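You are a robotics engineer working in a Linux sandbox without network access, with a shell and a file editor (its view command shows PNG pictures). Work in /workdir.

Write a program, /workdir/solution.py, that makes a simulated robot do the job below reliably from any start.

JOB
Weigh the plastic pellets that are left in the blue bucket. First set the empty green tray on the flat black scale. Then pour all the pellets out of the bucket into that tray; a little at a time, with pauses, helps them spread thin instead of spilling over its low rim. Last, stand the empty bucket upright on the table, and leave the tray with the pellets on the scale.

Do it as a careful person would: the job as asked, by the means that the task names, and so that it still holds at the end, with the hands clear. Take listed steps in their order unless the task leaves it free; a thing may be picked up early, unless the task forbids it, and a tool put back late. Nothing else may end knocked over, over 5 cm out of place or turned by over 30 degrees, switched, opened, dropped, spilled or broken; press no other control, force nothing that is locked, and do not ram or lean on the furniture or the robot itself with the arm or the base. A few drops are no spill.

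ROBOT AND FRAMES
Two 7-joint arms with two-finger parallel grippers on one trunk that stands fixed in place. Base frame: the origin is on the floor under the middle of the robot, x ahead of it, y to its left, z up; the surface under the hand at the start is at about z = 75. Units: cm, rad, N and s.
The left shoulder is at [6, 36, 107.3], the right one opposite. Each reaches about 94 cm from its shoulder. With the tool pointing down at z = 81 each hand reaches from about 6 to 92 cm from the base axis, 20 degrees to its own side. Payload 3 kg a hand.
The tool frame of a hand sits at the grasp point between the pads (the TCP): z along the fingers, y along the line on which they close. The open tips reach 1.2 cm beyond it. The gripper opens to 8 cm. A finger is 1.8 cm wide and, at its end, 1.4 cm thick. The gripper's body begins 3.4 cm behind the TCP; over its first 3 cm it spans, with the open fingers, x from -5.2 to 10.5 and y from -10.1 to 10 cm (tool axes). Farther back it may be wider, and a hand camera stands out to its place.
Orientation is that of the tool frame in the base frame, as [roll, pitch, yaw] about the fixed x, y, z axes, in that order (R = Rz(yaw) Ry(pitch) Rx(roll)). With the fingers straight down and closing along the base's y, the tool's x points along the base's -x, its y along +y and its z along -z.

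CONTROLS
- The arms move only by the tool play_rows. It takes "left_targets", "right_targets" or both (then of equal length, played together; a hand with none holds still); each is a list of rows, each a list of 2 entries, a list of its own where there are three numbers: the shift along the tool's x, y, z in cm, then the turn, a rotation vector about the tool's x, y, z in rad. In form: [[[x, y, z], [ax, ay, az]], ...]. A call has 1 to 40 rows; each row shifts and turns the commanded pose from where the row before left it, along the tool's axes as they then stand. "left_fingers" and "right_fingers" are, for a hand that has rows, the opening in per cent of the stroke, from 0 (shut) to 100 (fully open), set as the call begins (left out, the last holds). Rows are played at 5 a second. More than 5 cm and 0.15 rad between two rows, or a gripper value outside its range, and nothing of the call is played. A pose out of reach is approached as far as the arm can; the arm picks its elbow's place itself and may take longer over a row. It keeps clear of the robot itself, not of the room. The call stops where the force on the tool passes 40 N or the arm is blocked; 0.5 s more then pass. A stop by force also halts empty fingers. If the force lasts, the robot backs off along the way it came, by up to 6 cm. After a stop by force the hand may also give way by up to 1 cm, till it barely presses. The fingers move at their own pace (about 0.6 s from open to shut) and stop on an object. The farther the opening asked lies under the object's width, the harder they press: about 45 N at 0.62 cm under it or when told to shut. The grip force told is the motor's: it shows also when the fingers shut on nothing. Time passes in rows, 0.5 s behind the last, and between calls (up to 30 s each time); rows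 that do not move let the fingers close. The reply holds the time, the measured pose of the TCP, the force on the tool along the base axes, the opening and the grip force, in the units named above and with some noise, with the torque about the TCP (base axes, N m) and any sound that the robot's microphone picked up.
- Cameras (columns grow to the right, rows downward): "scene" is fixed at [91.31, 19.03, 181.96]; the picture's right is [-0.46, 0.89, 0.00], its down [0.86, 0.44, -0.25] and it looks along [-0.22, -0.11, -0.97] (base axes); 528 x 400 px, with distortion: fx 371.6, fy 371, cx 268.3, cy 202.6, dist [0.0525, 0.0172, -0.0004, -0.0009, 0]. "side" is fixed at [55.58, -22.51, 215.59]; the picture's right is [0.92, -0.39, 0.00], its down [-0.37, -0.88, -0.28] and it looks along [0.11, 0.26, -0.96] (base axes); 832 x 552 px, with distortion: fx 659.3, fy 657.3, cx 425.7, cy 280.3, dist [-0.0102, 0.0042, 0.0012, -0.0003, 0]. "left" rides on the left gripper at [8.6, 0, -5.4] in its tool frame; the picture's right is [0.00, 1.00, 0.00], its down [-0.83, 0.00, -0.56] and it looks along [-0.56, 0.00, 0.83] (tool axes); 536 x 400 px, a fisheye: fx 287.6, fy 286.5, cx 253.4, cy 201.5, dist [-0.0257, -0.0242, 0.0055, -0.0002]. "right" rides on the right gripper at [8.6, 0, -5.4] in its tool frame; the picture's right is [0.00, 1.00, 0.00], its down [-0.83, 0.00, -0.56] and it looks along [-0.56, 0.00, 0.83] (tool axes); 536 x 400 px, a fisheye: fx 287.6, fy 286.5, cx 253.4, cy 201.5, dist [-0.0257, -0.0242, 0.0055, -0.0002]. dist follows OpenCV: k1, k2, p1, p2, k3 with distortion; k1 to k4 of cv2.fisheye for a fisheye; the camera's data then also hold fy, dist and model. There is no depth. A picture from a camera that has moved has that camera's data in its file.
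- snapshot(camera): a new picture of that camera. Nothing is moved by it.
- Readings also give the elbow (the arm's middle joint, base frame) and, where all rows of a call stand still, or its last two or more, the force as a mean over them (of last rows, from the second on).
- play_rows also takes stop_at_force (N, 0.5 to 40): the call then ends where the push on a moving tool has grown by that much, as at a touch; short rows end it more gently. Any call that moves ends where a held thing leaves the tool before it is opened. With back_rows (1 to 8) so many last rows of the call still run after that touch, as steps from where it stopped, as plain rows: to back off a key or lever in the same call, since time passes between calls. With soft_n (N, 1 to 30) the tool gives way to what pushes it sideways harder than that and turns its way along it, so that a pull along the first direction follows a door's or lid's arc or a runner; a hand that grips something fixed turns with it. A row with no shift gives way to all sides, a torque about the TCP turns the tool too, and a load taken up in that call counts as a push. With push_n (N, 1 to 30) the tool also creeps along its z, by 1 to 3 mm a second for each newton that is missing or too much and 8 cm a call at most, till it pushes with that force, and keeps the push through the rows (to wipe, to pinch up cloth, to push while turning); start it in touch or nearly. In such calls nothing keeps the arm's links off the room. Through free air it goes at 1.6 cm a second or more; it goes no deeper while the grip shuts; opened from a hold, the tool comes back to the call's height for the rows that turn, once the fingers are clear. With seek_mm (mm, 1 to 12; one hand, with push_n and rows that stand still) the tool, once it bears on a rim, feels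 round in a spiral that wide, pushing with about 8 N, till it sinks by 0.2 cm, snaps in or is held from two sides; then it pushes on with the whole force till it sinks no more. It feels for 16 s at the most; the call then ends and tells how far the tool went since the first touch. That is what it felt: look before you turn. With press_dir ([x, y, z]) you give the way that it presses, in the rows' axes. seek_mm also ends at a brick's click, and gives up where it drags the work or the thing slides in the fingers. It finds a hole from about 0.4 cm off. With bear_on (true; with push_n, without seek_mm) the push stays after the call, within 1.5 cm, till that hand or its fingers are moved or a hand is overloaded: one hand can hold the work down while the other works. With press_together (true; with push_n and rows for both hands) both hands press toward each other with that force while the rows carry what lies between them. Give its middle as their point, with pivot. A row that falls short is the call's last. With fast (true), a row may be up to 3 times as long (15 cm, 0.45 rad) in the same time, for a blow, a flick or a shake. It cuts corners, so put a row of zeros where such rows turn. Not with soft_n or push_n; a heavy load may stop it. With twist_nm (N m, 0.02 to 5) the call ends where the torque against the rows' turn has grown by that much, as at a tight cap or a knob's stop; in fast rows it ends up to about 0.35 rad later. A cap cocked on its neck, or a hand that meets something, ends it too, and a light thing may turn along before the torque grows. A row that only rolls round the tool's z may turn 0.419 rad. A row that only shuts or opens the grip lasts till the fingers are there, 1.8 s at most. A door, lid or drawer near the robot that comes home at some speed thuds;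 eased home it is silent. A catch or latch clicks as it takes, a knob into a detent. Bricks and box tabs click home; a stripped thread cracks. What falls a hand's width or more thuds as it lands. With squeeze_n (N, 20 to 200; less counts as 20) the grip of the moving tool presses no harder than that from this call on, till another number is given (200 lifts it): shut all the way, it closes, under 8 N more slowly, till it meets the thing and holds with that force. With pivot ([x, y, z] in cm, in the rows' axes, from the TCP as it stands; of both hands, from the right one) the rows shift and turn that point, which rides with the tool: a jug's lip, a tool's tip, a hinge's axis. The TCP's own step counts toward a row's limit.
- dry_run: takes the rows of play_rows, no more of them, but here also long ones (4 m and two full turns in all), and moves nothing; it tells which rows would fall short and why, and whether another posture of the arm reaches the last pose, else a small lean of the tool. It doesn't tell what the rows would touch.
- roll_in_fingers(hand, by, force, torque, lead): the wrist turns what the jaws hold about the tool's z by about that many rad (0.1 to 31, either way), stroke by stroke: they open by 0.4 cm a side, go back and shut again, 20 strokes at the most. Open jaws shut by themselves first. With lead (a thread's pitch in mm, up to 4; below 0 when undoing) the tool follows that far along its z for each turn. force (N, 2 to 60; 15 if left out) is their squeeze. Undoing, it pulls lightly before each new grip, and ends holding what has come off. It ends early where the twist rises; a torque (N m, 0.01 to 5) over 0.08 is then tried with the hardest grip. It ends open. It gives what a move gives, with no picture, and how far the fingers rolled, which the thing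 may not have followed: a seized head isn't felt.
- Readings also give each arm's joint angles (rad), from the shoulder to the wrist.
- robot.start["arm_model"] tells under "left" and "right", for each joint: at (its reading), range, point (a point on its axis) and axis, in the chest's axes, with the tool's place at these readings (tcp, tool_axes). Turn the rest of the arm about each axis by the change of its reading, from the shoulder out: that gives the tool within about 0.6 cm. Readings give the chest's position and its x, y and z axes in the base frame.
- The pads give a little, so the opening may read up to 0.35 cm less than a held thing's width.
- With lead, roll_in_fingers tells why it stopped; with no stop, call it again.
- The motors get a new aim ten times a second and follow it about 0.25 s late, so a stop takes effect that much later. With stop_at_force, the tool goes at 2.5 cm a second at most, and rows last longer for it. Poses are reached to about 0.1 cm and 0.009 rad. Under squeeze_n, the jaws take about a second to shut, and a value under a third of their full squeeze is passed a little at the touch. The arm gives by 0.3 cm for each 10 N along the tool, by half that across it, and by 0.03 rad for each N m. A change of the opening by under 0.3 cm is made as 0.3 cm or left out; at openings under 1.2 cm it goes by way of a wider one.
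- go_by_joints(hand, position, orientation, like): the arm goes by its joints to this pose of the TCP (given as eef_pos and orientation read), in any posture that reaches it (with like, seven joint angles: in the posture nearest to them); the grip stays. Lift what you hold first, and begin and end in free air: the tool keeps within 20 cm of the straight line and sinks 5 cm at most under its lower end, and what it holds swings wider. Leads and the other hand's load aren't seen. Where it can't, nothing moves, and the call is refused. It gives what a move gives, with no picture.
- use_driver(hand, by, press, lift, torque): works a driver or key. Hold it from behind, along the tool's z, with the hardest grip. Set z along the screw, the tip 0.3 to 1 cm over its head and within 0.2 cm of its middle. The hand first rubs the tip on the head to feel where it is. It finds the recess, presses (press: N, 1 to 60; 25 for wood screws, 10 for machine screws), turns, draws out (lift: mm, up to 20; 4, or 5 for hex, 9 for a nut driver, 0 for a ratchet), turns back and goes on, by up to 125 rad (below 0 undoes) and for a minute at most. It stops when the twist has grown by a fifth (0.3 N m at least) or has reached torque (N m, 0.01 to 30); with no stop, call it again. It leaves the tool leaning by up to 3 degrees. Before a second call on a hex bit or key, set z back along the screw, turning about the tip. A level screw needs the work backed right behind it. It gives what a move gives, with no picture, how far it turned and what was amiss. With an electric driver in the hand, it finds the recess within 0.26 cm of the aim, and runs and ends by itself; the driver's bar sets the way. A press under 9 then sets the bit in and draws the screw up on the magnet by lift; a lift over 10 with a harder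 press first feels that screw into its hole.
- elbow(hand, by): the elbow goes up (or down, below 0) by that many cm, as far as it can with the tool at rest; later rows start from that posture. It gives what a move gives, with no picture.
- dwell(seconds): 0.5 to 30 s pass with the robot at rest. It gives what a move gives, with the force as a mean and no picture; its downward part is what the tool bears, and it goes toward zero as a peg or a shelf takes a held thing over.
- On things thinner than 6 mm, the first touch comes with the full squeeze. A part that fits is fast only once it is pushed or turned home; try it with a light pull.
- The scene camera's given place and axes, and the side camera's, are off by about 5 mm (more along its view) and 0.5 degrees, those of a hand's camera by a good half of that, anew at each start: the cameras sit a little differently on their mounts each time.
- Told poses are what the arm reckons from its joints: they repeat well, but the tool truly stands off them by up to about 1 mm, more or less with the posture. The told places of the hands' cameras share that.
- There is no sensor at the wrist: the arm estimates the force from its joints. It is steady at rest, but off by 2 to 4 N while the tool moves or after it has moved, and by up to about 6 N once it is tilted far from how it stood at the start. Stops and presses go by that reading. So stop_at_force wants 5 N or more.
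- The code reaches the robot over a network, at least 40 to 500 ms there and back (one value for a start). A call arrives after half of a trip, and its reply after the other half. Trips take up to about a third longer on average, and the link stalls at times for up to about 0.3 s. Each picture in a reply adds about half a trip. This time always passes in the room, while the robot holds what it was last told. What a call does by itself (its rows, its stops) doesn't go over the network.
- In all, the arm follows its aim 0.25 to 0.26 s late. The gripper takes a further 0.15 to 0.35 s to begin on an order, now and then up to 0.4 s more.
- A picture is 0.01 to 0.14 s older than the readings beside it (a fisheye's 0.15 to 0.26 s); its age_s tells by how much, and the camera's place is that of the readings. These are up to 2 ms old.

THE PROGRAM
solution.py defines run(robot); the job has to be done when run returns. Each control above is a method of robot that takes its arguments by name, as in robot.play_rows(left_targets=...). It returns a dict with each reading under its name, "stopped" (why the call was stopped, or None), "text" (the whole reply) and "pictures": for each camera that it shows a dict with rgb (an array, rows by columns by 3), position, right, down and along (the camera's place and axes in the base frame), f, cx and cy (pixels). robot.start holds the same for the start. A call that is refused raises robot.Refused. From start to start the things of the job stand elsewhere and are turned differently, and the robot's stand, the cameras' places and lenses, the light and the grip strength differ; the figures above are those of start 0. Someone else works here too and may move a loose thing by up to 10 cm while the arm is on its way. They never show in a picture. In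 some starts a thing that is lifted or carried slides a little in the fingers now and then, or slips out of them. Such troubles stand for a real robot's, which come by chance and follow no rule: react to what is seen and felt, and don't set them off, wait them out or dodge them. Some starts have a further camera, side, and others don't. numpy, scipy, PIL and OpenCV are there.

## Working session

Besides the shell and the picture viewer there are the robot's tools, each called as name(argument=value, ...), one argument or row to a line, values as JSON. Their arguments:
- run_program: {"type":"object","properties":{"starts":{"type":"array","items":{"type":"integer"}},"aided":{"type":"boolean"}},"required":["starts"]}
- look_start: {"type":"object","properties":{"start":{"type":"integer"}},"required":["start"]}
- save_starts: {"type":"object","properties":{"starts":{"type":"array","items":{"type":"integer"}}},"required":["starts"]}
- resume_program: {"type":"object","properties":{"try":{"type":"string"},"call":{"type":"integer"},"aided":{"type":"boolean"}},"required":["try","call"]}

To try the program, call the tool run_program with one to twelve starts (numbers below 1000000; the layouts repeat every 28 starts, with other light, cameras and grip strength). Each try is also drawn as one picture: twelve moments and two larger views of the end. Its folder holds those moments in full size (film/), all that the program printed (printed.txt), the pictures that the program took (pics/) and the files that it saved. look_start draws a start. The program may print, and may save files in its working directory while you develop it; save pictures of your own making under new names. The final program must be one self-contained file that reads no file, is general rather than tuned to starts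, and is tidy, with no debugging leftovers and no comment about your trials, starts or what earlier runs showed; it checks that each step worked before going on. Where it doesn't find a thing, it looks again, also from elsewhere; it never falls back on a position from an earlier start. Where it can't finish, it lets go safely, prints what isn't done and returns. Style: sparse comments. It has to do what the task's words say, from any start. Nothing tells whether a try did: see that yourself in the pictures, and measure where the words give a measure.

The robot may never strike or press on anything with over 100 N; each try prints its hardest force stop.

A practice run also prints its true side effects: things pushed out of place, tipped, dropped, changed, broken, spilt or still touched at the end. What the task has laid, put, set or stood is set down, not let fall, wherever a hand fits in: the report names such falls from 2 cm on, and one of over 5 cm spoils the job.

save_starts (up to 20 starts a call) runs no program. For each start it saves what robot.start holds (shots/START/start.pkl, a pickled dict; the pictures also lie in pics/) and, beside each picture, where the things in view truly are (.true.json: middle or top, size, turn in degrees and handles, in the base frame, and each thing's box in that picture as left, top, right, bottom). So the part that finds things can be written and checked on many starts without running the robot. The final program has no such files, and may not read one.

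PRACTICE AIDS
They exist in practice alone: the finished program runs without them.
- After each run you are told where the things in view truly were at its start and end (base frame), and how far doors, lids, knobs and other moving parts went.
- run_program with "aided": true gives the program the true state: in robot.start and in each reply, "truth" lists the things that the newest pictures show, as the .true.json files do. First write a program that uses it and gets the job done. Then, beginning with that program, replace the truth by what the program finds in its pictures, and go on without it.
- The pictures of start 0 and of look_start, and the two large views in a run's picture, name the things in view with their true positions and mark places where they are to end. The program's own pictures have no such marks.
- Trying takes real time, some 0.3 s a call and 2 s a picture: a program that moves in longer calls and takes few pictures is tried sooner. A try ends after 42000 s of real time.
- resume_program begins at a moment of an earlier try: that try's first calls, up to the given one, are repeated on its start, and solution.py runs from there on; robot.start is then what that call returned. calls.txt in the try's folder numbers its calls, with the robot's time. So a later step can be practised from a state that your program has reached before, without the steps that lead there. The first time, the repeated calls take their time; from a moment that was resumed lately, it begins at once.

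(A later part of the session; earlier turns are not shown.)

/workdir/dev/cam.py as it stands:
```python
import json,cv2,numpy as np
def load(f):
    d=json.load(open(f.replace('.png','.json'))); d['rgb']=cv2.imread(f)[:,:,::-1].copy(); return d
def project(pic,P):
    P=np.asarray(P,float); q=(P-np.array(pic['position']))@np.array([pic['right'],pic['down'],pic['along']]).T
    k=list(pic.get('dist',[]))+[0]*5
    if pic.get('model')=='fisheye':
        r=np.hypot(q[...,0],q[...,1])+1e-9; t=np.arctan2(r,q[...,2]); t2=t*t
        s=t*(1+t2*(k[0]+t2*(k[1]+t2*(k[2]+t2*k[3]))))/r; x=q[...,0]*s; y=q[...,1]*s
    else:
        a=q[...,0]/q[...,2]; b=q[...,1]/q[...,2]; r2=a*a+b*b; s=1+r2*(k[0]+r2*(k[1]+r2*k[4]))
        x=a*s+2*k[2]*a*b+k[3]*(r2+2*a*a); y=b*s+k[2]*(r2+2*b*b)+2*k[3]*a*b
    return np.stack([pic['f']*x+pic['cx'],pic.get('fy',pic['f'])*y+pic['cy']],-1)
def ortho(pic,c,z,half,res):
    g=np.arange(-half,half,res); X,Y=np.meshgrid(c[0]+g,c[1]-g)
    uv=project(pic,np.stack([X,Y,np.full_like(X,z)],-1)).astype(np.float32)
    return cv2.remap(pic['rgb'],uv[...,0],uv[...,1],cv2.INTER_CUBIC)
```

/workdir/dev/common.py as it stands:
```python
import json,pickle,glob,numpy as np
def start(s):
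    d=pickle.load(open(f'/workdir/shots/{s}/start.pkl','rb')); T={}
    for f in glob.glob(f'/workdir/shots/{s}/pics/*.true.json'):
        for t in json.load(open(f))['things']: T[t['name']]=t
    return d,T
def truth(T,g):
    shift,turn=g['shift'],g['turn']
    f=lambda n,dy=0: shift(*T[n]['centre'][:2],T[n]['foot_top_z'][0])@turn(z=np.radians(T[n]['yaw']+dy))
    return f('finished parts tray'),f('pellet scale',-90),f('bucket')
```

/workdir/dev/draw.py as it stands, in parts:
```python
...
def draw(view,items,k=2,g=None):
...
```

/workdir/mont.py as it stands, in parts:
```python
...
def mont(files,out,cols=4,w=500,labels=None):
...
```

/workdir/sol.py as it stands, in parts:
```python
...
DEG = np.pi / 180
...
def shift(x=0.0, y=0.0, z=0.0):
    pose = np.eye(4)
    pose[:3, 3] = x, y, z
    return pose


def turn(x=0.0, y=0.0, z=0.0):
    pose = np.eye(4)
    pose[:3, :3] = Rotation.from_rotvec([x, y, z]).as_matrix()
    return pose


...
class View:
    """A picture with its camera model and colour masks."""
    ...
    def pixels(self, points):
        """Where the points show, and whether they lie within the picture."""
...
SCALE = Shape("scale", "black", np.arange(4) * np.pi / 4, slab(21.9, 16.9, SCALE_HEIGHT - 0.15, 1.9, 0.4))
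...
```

```bash
cd /workdir && grep -v "stops so far" runs/010_start22/printed.txt | head -64 | cut -c1-170; grep -v "stops so far" runs/010_start13/printed.txt | head -28 | cut -c1-170
```

```text
[0 0s] update: scale [73.5 10.6 75.9] yaw -2 tilt 0.0 ERR [0.7 0.3 0. ] -0 tilt 0 cov 0.96
[0 0s] update: tray [ 53.2 -23.1  77. ] yaw -0 tilt 0.0 ERR [ 0.2 -0.1  0. ] -0 tilt 0 cov 1.0
[0 0s] update: bucket [39.2 24.8 88.2] yaw -84 tilt 0.0 ERR [0.1 0.2 0. ] 0 tilt 0 cov 0.62
[4 7s] update: tray [ 53.5 -23.2  77. ] yaw -0 tilt 0.0 ERR [ 0.5 -0.2  0. ] -0 tilt 0 cov 1.0
[5 7s] update: scale [73.9 10.8 75.9] yaw -2 tilt 0.0 ERR [1.1 0.5 0. ] 0 tilt 0 cov 0.83
[5 7s] plan_tray: [ 0.  -6.8  2.2] [-1.  0. -0.] goal yaw -2
Starting over: the fingers did not get the tray's wall
[19 23s] update: scale [74.  10.3 75.9] yaw -2 tilt 0.0 ERR [ 1.2 -0.   0. ] -0 tilt 0 cov 0.92
[19 23s] update: tray [ 46.6 -29.9  77. ] yaw -2 tilt 0.0 ERR [ 0.3 -0.1  0. ] 0 tilt 0 cov 1.0
[19 23s] update: bucket [38.8 24.8 88.2] yaw -82 tilt 0.0 ERR [-0.3  0.2  0. ] 2 tilt 0 cov 1.0
[23 28s] update: tray [ 46.8 -30.   77. ] yaw -2 tilt 0.0 ERR [ 0.5 -0.2  0. ] -0 tilt 0 cov 1.0
[24 28s] update: scale [74.3 10.8 75.9] yaw -2 tilt 0.0 ERR [1.5 0.5 0. ] -0 tilt 0 cov 0.96
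[24 28s] plan_tray: [ 0.  -6.8  2.2] [-1.  0. -0.] goal yaw -2
[30 39s] take: tray [ 46.5 -30.   77. ] yaw -2 tilt 0.0 ERR [0.1 0.1 0. ] -0 tilt 0 cov 1.0 w 0.3 g 45.2
  !![31] stopped in row 5 (right hand): the held thing left the tool; the commanded pose is now the measured one
Starting over: the tray slipped or met something on its way
[39 46s] update: scale [74.2 10.1 75.9] yaw -2 tilt 0.0 ERR [ 1.4 -0.2  0. ] -0 tilt 0 cov 0.92
[39 46s] update: tray [ 46.5 -30.5  77. ] yaw -2 tilt 0.0 ERR [ 0.2 -0.2  0. ] -0 tilt 0 cov 1.0
[39 46s] update: bucket [38.9 24.8 88.2] yaw -82 tilt 0.0 ERR [-0.2  0.2  0. ] 2 tilt 0 cov 1.0
[43 51s] update: tray [ 46.9 -30.5  77. ] yaw -3 tilt 0.0 ERR [ 0.6 -0.2  0. ] -1 tilt 0 cov 1.0
[44 51s] update: scale [74.3 10.8 75.9] yaw -2 tilt 0.0 ERR [1.5 0.5 0. ] -0 tilt 0 cov 0.96
[44 51s] plan_tray: [ 0.  -6.8  2.2] [-1.  0. -0.] goal yaw -2
[50 62s] take: tray [ 46.5 -30.6  77. ] yaw -2 tilt 0.0 ERR [0.1 0.  0. ] -0 tilt 0 cov 1.0 w 0.3 g 45.5
[55 65s] grip_on: tray [ 46.5 -30.7  78.4] yaw -3 tilt 4.1 ERR [ 0.1 -0.1  0.5] -1 tilt 1 cov 0.83 w 0.23 grip [ 0.1 -6.9  3.6] [-3.7 -0.9 -0.6]
[55 65s] update: scale [73.2 11.  75.9] yaw -2 tilt 0.0 ERR [0.4 0.7 0. ] 0 tilt 0 cov 0.92
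[60 72s] grip_on: tray [72.4 10.7 79.6] yaw -2 tilt 1.5 ERR [-0.1 -0.2  0.4] 0 tilt 2 cov 0.92 w 0.2 grip [ 0.2 -6.7  4.4] [1.5 0.5 0.8]
[60 72s] update: scale [38.1 24.7 75.9] yaw -15 tilt 0.0 ERR [-34.7  14.4   0. ] -13 tilt 0 cov 0.5
  !![61] the left upper arm leant on something, up to 40 N
  !![61] stopped in row 19 (left hand): the arm was blocked; the commanded pose is now the measured one
  !![62] the left upper arm leant on something, up to 18 N
  !![62] stopped in row 7 (left hand): the arm was blocked; the commanded pose is now the measured one
Starting over: the tray slipped or met something on its way
[72 87s] update: scale [74.9 10.  75.9] yaw -2 tilt 0.0 ERR [ 2.1 -0.3  0. ] -0 tilt 0 cov 0.92
[72 87s] update: tray [39.  23.9 77. ] yaw -19 tilt 0.0 ERR [ 0.1 -0.1  0. ] -1 tilt 0 cov 1.0
[72 87s] update: bucket [31.  44.6 88.2] yaw -50 tilt 0.0 ERR [-0.1  0.1  0. ] 0 tilt 0 cov 0.62
  !![73] left hand out of reach, approached as far as the arm can: row 1 (row 1: the arm would meet the other arm; short by 1.2 cm and 0.0 rad)
[79 100s] update: tray [39.2 23.8 77. ] yaw -18 tilt 0.0 ERR [ 0.3 -0.2  0. ] -0 tilt 0 cov 1.0
[80 100s] update: scale [74.2 10.  75.9] yaw -2 tilt 0.0 ERR [ 1.4 -0.3  0. ] -0 tilt 0 cov 0.79
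[80 100s] plan_tray: [ 2.5 -6.8  2.2] [-1.  0. -0.] goal yaw -2
[86 111s] take: tray [39.1 23.7 77. ] yaw -18 tilt 0.0 ERR [ 0.2 -0.1  0. ] 1 tilt 0 cov 0.83 w 0.3 g 45.4
[91 114s] grip_on: tray [38.7 23.7 79.7] yaw -20 tilt 1.0 ERR [-0.2 -0.1 -0.6] -1 tilt 0 cov 0.54 w 0.3 grip [ 3.  -6.6  2.8] [ 0.4  0.7 -1.3]
[91 114s] update: scale [73.5 10.7 75.9] yaw -2 tilt 0.0 ERR [0.7 0.4 0. ] 0 tilt 0 cov 0.92
[96 120s] grip_on: tray [72.1 10.1 80.6] yaw -2 tilt 1.5 ERR [-0.5 -0.2 -0.4] -0 tilt 1 cov 0.75 w 0.3 grip [ 3.3 -6.6  2.7] [ 0.6 -1.9 -0. ]
[96 120s] update: scale [73.4 10.6 75.9] yaw -2 tilt 0.0 ERR [0.6 0.3 0. ] 0 tilt 0 cov 0.58
[103 130s] update: tray [72.9  9.9 78.8] yaw -2 tilt 0.0 ERR [ 0.4 -0.4 -0.1] -0 tilt 1 cov 1.0
[105 130s] update: scale unseen cov 0.12
[108 133s] update: bucket [30.6 44.8 88.2] yaw -52 tilt 0.0 ERR [-0.5  0.3  0. ] -2 tilt 0 cov 1.0
[108 133s] plan_pour: None
[109 138s] plan_turn: [11.3  6.5 23.7] to [44.6 44.8] 0
[115 151s] take: bucket [31.2 44.3 88.2] yaw -53 tilt 0.0 ERR [-0.6 -0.7 -0.1] 1 tilt 0 cov 0.58 w 0.39 g 44.8
  !![118] stopped in row 10 (left hand): the force on the tool changed by as much as was asked; the commanded pose now lies on the row's line, as far along as the tool go
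[124 170s] update: bucket [44.4 45.7 88.2] yaw -0 tilt 0.0 ERR [-0.2  0.3  0. ] -0 tilt 0 cov 1.0
[124 170s] plan_pour: (array([48.4, 45.7]), False, 0, 0)
[131 185s] take: bucket [44.6 45.4 88.2] yaw -0 tilt 0.0 ERR [ 0.  -0.  -0.1] -0 tilt 0 cov 0.62 w 2.73 g 44.8
[137 189s] grip_on: bucket [49.2 45.7 90.1] yaw -1 tilt 0.4 ERR [ 0.8  0.1 -0.2] -1 tilt 0 cov 0.67 w 2.73 grip [ -0.6 -14.1  23.8] [ 0.4 -0.9 -1. ]
[137 189s] update: tray [72.7  9.8 78.8] yaw -2 tilt 0.0 ERR [ 0.2 -0.5 -0.1] 0 tilt 1 cov 1.0
[142 200s] grip_on: bucket [73.4 -1.3 99.1] yaw 1 tilt 86.0 ERR [ 1.3 -0.5  0.1] -0 tilt 86 cov 0.71 w 2.73 grip [ -0.9 -14.1  24. ] [ 0.5  0.2 -1.8]
[142 200s] update: tray [72.4  9.7 78.8] yaw -1 tilt 0.0 ERR [-0.1 -0.6 -0.1] 1 tilt 1 cov 1.0
[146 204s] grip_on: bucket [72.9 -3.1 99.1] yaw -0 tilt 93.4 ERR [ 1.5 -0.5  0.2] 1 tilt 93 cov 0.88 w 2.74 grip [ -1.  -14.   24.1] [ 1.3 -0.1 -2.7]
[146 204s] update: tray [73.  10.  78.8] yaw -3 tilt 0.0 ERR [ 0.5 -0.3 -0.1] -1 tilt 1 cov 0.75
[150 208s] grip_on: bucket [72.9 -4.5 98.7] yaw -0 tilt 99.2 ERR [ 1.7 -0.7  0.2] 1 tilt 99 cov 1.0 w 2.75 grip [ -1.  -13.9  24.3] [ 2.1 -0.2 -3.4]
[157 216s] grip_on: bucket [72.7 -3.5 99.2] yaw -0 tilt 102.4 ERR [ 1.7 -0.5  0.3] 1 tilt 103 cov 0.88 w 2.75 grip [ -0.8 -13.9  24.2] [ 2.6 -0.2 -4.1]
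[164 223s] grip_on: bucket [72.5 -2.7 99.8] yaw -0 tilt 105.8 ERR [ 1.5 -0.5  0.4] 1 tilt 106 cov 0.88 w 2.76 grip [ -0.8 -13.8  24.2] [ 2.7 -0.1 -3.3]
[171 231s] grip_on: bucket [ 72.1  -1.6 100.3] yaw 0 tilt 109.3 ERR [ 0.9 -0.1  0.2] 1 tilt 110 cov 0.88 w 2.74 grip [ -0.3 -13.8  23.9] [ 2.7  0.  -2.8]
[0 0s] update: scale [70.6 -1.7 75.9] yaw 0 tilt 0.0 ERR [0.6 0.3 0. ] 0 tilt 0 cov 1.0
[0 0s] update: tray [ 67.9 -28.   77. ] yaw 0 tilt 0.0 ERR [-0.1  0.   0. ] 0 tilt 0 cov 1.0
[0 0s] update: bucket [57.6 25.5 88.2] yaw 172 tilt 0.0 ERR [-0.   0.1  0. ] -2 tilt 0 cov 1.0
[4 7s] update: tray [ 68.2 -28.   77. ] yaw -0 tilt 0.0 ERR [0.2 0.  0. ] -0 tilt 0 cov 1.0
[5 7s] update: scale [70.2 -1.3 75.9] yaw -0 tilt 0.0 ERR [0.2 0.7 0. ] -0 tilt 0 cov 1.0
[5 7s] plan_tray: [ 0.  -6.8  2.2] [-1.  0. -0.] goal yaw -0
  !![9] stopped in row 9 (right hand): the force on the tool changed by as much as was asked; the commanded pose now lies on the row's line, as far along as the tool got
Starting over: the fingers met something at the tray
[15 17s] update: scale [70.  -1.3 75.9] yaw -0 tilt 0.0 ERR [-0.   0.7  0. ] -0 tilt 0 cov 1.0
[15 17s] update: tray [ 73.9 -30.9  77. ] yaw 1 tilt 0.0 ERR [ 0. -0.  0.] -0 tilt 0 cov 1.0
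[15 17s] update: bucket [57.6 25.4 88.2] yaw 173 tilt 0.0 ERR [-0.  0.  0.] -1 tilt 0 cov 1.0
[19 22s] update: tray [ 74.1 -30.9  77. ] yaw 1 tilt 0.0 ERR [ 0.2 -0.   0. ] 0 tilt 0 cov 1.0
[20 22s] update: scale [70.2 -1.4 75.9] yaw -0 tilt 0.0 ERR [0.2 0.6 0. ] -0 tilt 0 cov 0.88
[20 22s] plan_tray: [ 0.  -6.8  2.2] [-1.  0. -0.] goal yaw -0
[26 32s] take: tray [ 73.9 -31.   77. ] yaw 1 tilt 0.0 ERR [-0.  0.  0.] -1 tilt 0 cov 0.96 w 0.3 g 34.5
[31 34s] grip_on: tray [ 73.6 -30.9  79.7] yaw 3 tilt 5.3 ERR [-0.2  0.1 -0.5] 1 tilt 0 cov 0.88 w 0.3 grip [ 0.1 -6.9  2.9] [ 0.7 -5.1  0.9]
[31 34s] update: scale [70.4 -2.4 75.9] yaw -0 tilt 0.0 ERR [ 0.4 -0.4  0. ] -0 tilt 0 cov 1.0
[36 39s] grip_on: tray [68.3 -1.3 80.4] yaw 1 tilt 1.5 ERR [-0.1  0.1 -0.5] 2 tilt 5 cov 0.71 w 0.3 grip [-0.1 -6.9  2.9] [ 0.5 -1.   0.2]
[36 39s] update: scale unseen cov 0.25
[43 49s] update: tray [68.3 -1.6 78.8] yaw -0 tilt 0.0 ERR [-0.  -0.2  0. ] -0 tilt 0 cov 1.0
[45 49s] update: scale unseen cov 0.25
[48 52s] update: bucket [57.4 25.6 88.2] yaw 174 tilt 0.0 ERR [-0.2  0.2  0. ] 0 tilt 0 cov 1.0
[48 52s] plan_pour: (array([57.4, 25.6]), True, 0, 8)
[55 72s] take: bucket [57.4 25.3 88.2] yaw 174 tilt 0.0 ERR [-0.2  0.   0. ] 1 tilt 0 cov 0.5 w 2.76 g 34.2
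[62 85s] grip_on: bucket [58.1 24.7 89. ] yaw -0 tilt 5.5 ERR [ 0.  -0.  -0.2] 1 tilt 6 cov 0.79 w 2.76 grip [ -0.  -14.   23.8] [-4.9  2.9 -0.2]
[62 85s] update: tray [67.7 -1.8 78.8] yaw -0 tilt 0.0 ERR [-0.6 -0.4  0. ] -0 tilt 0 cov 1.0
[67 95s] grip_on: bucket [ 68.  -12.3  98.2] yaw -1 tilt 82.8 ERR [ 0.2 -0.9  0.4] -0 tilt 79 cov 0.79 w 2.61 grip [  0.  -14.2  24.6] [-2.   1.3 -0.6]
[67 95s] update: tray [67.8 -1.8 78.8] yaw -0 tilt 0.0 ERR [-0.5 -0.4  0. ] -0 tilt 0 cov 0.62
```

```bash
cd /workdir && cat dev/c2.py; cat > dev/o1.py <<'E'
import sys; sys.path.insert(0,'dev'); sys.path.insert(0,'.')
from cam import *; from draw import *; from mont import mont
from sol import *
import glob
R='runs/010_start22/pics/'
print(sorted(f[-13:] for f in glob.glob(R+'*.png'))[:22])
S=shift(72.8,10.3,75)@turn(z=-2*DEG)
o=[]
for f in ['005_right','006_left','000_scene']:
    v=View(load(R+f+'.png')); im=draw(v,[(SCALE,S)],4,globals()); u=v.pixels(S[:3,3])[0][0]*4
    o.append(cv2.getRectSubPix(im,(800,608),tuple(map(float,u))))
for f in ['005_right','006_left','000_scene']: o.append(cv2.imread(R+f+'.png'))
mont(o,'v/a.png',3,600)
E
python3 dev/o1.py
```

```text
import sys,time; sys.path.insert(0,'dev')
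from common import *
exec(open('src/a_head.py').read()+open('src/b_see.py').read())
np.set_printoptions(precision=1,suppress=True,linewidth=200)
for s in range(int(sys.argv[1]),int(sys.argv[2])):
    d,T=start(s); tr=truth(T,globals()); t0=time.time()
    views=[View(p) for c,p in d['pictures'].items() if c!='side']
    out=[]
    for sh,P in zip((TRAY,SCALE,BUCKET),tr):
        g=search(sh,views)
        if g is None: out.append('NONE'); continue
        p,cov=locate(sh,views,g); dy=wrap(yaw_of(p)-yaw_of(P))
        if sh is not BUCKET: dy=wrap(2*dy)/2
        out.append(f'{apart(g,P)[0]:4.1f} {apart(p,P)[0]:4.1f} {dy/DEG:4.0f} {cov:.2f}')
    print(s,' | '.join(out),round(time.time()-t0,1))
['/000_left.png', '/000_side.png', '/006_left.png', '/019_left.png', '/022_side.png', '/028_left.png', '/042_left.png', '/045_side.png', '/050_left.png', '/063_left.png', '/069_left.png', '/081_left.png', '/084_side.png', '/094_left.png', '/106_left.png', '/111_left.png', '/121_left.png', '/125_left.png', '/130_left.png', '/145_left.png', '/150_left.png', '/160_side.png']
```

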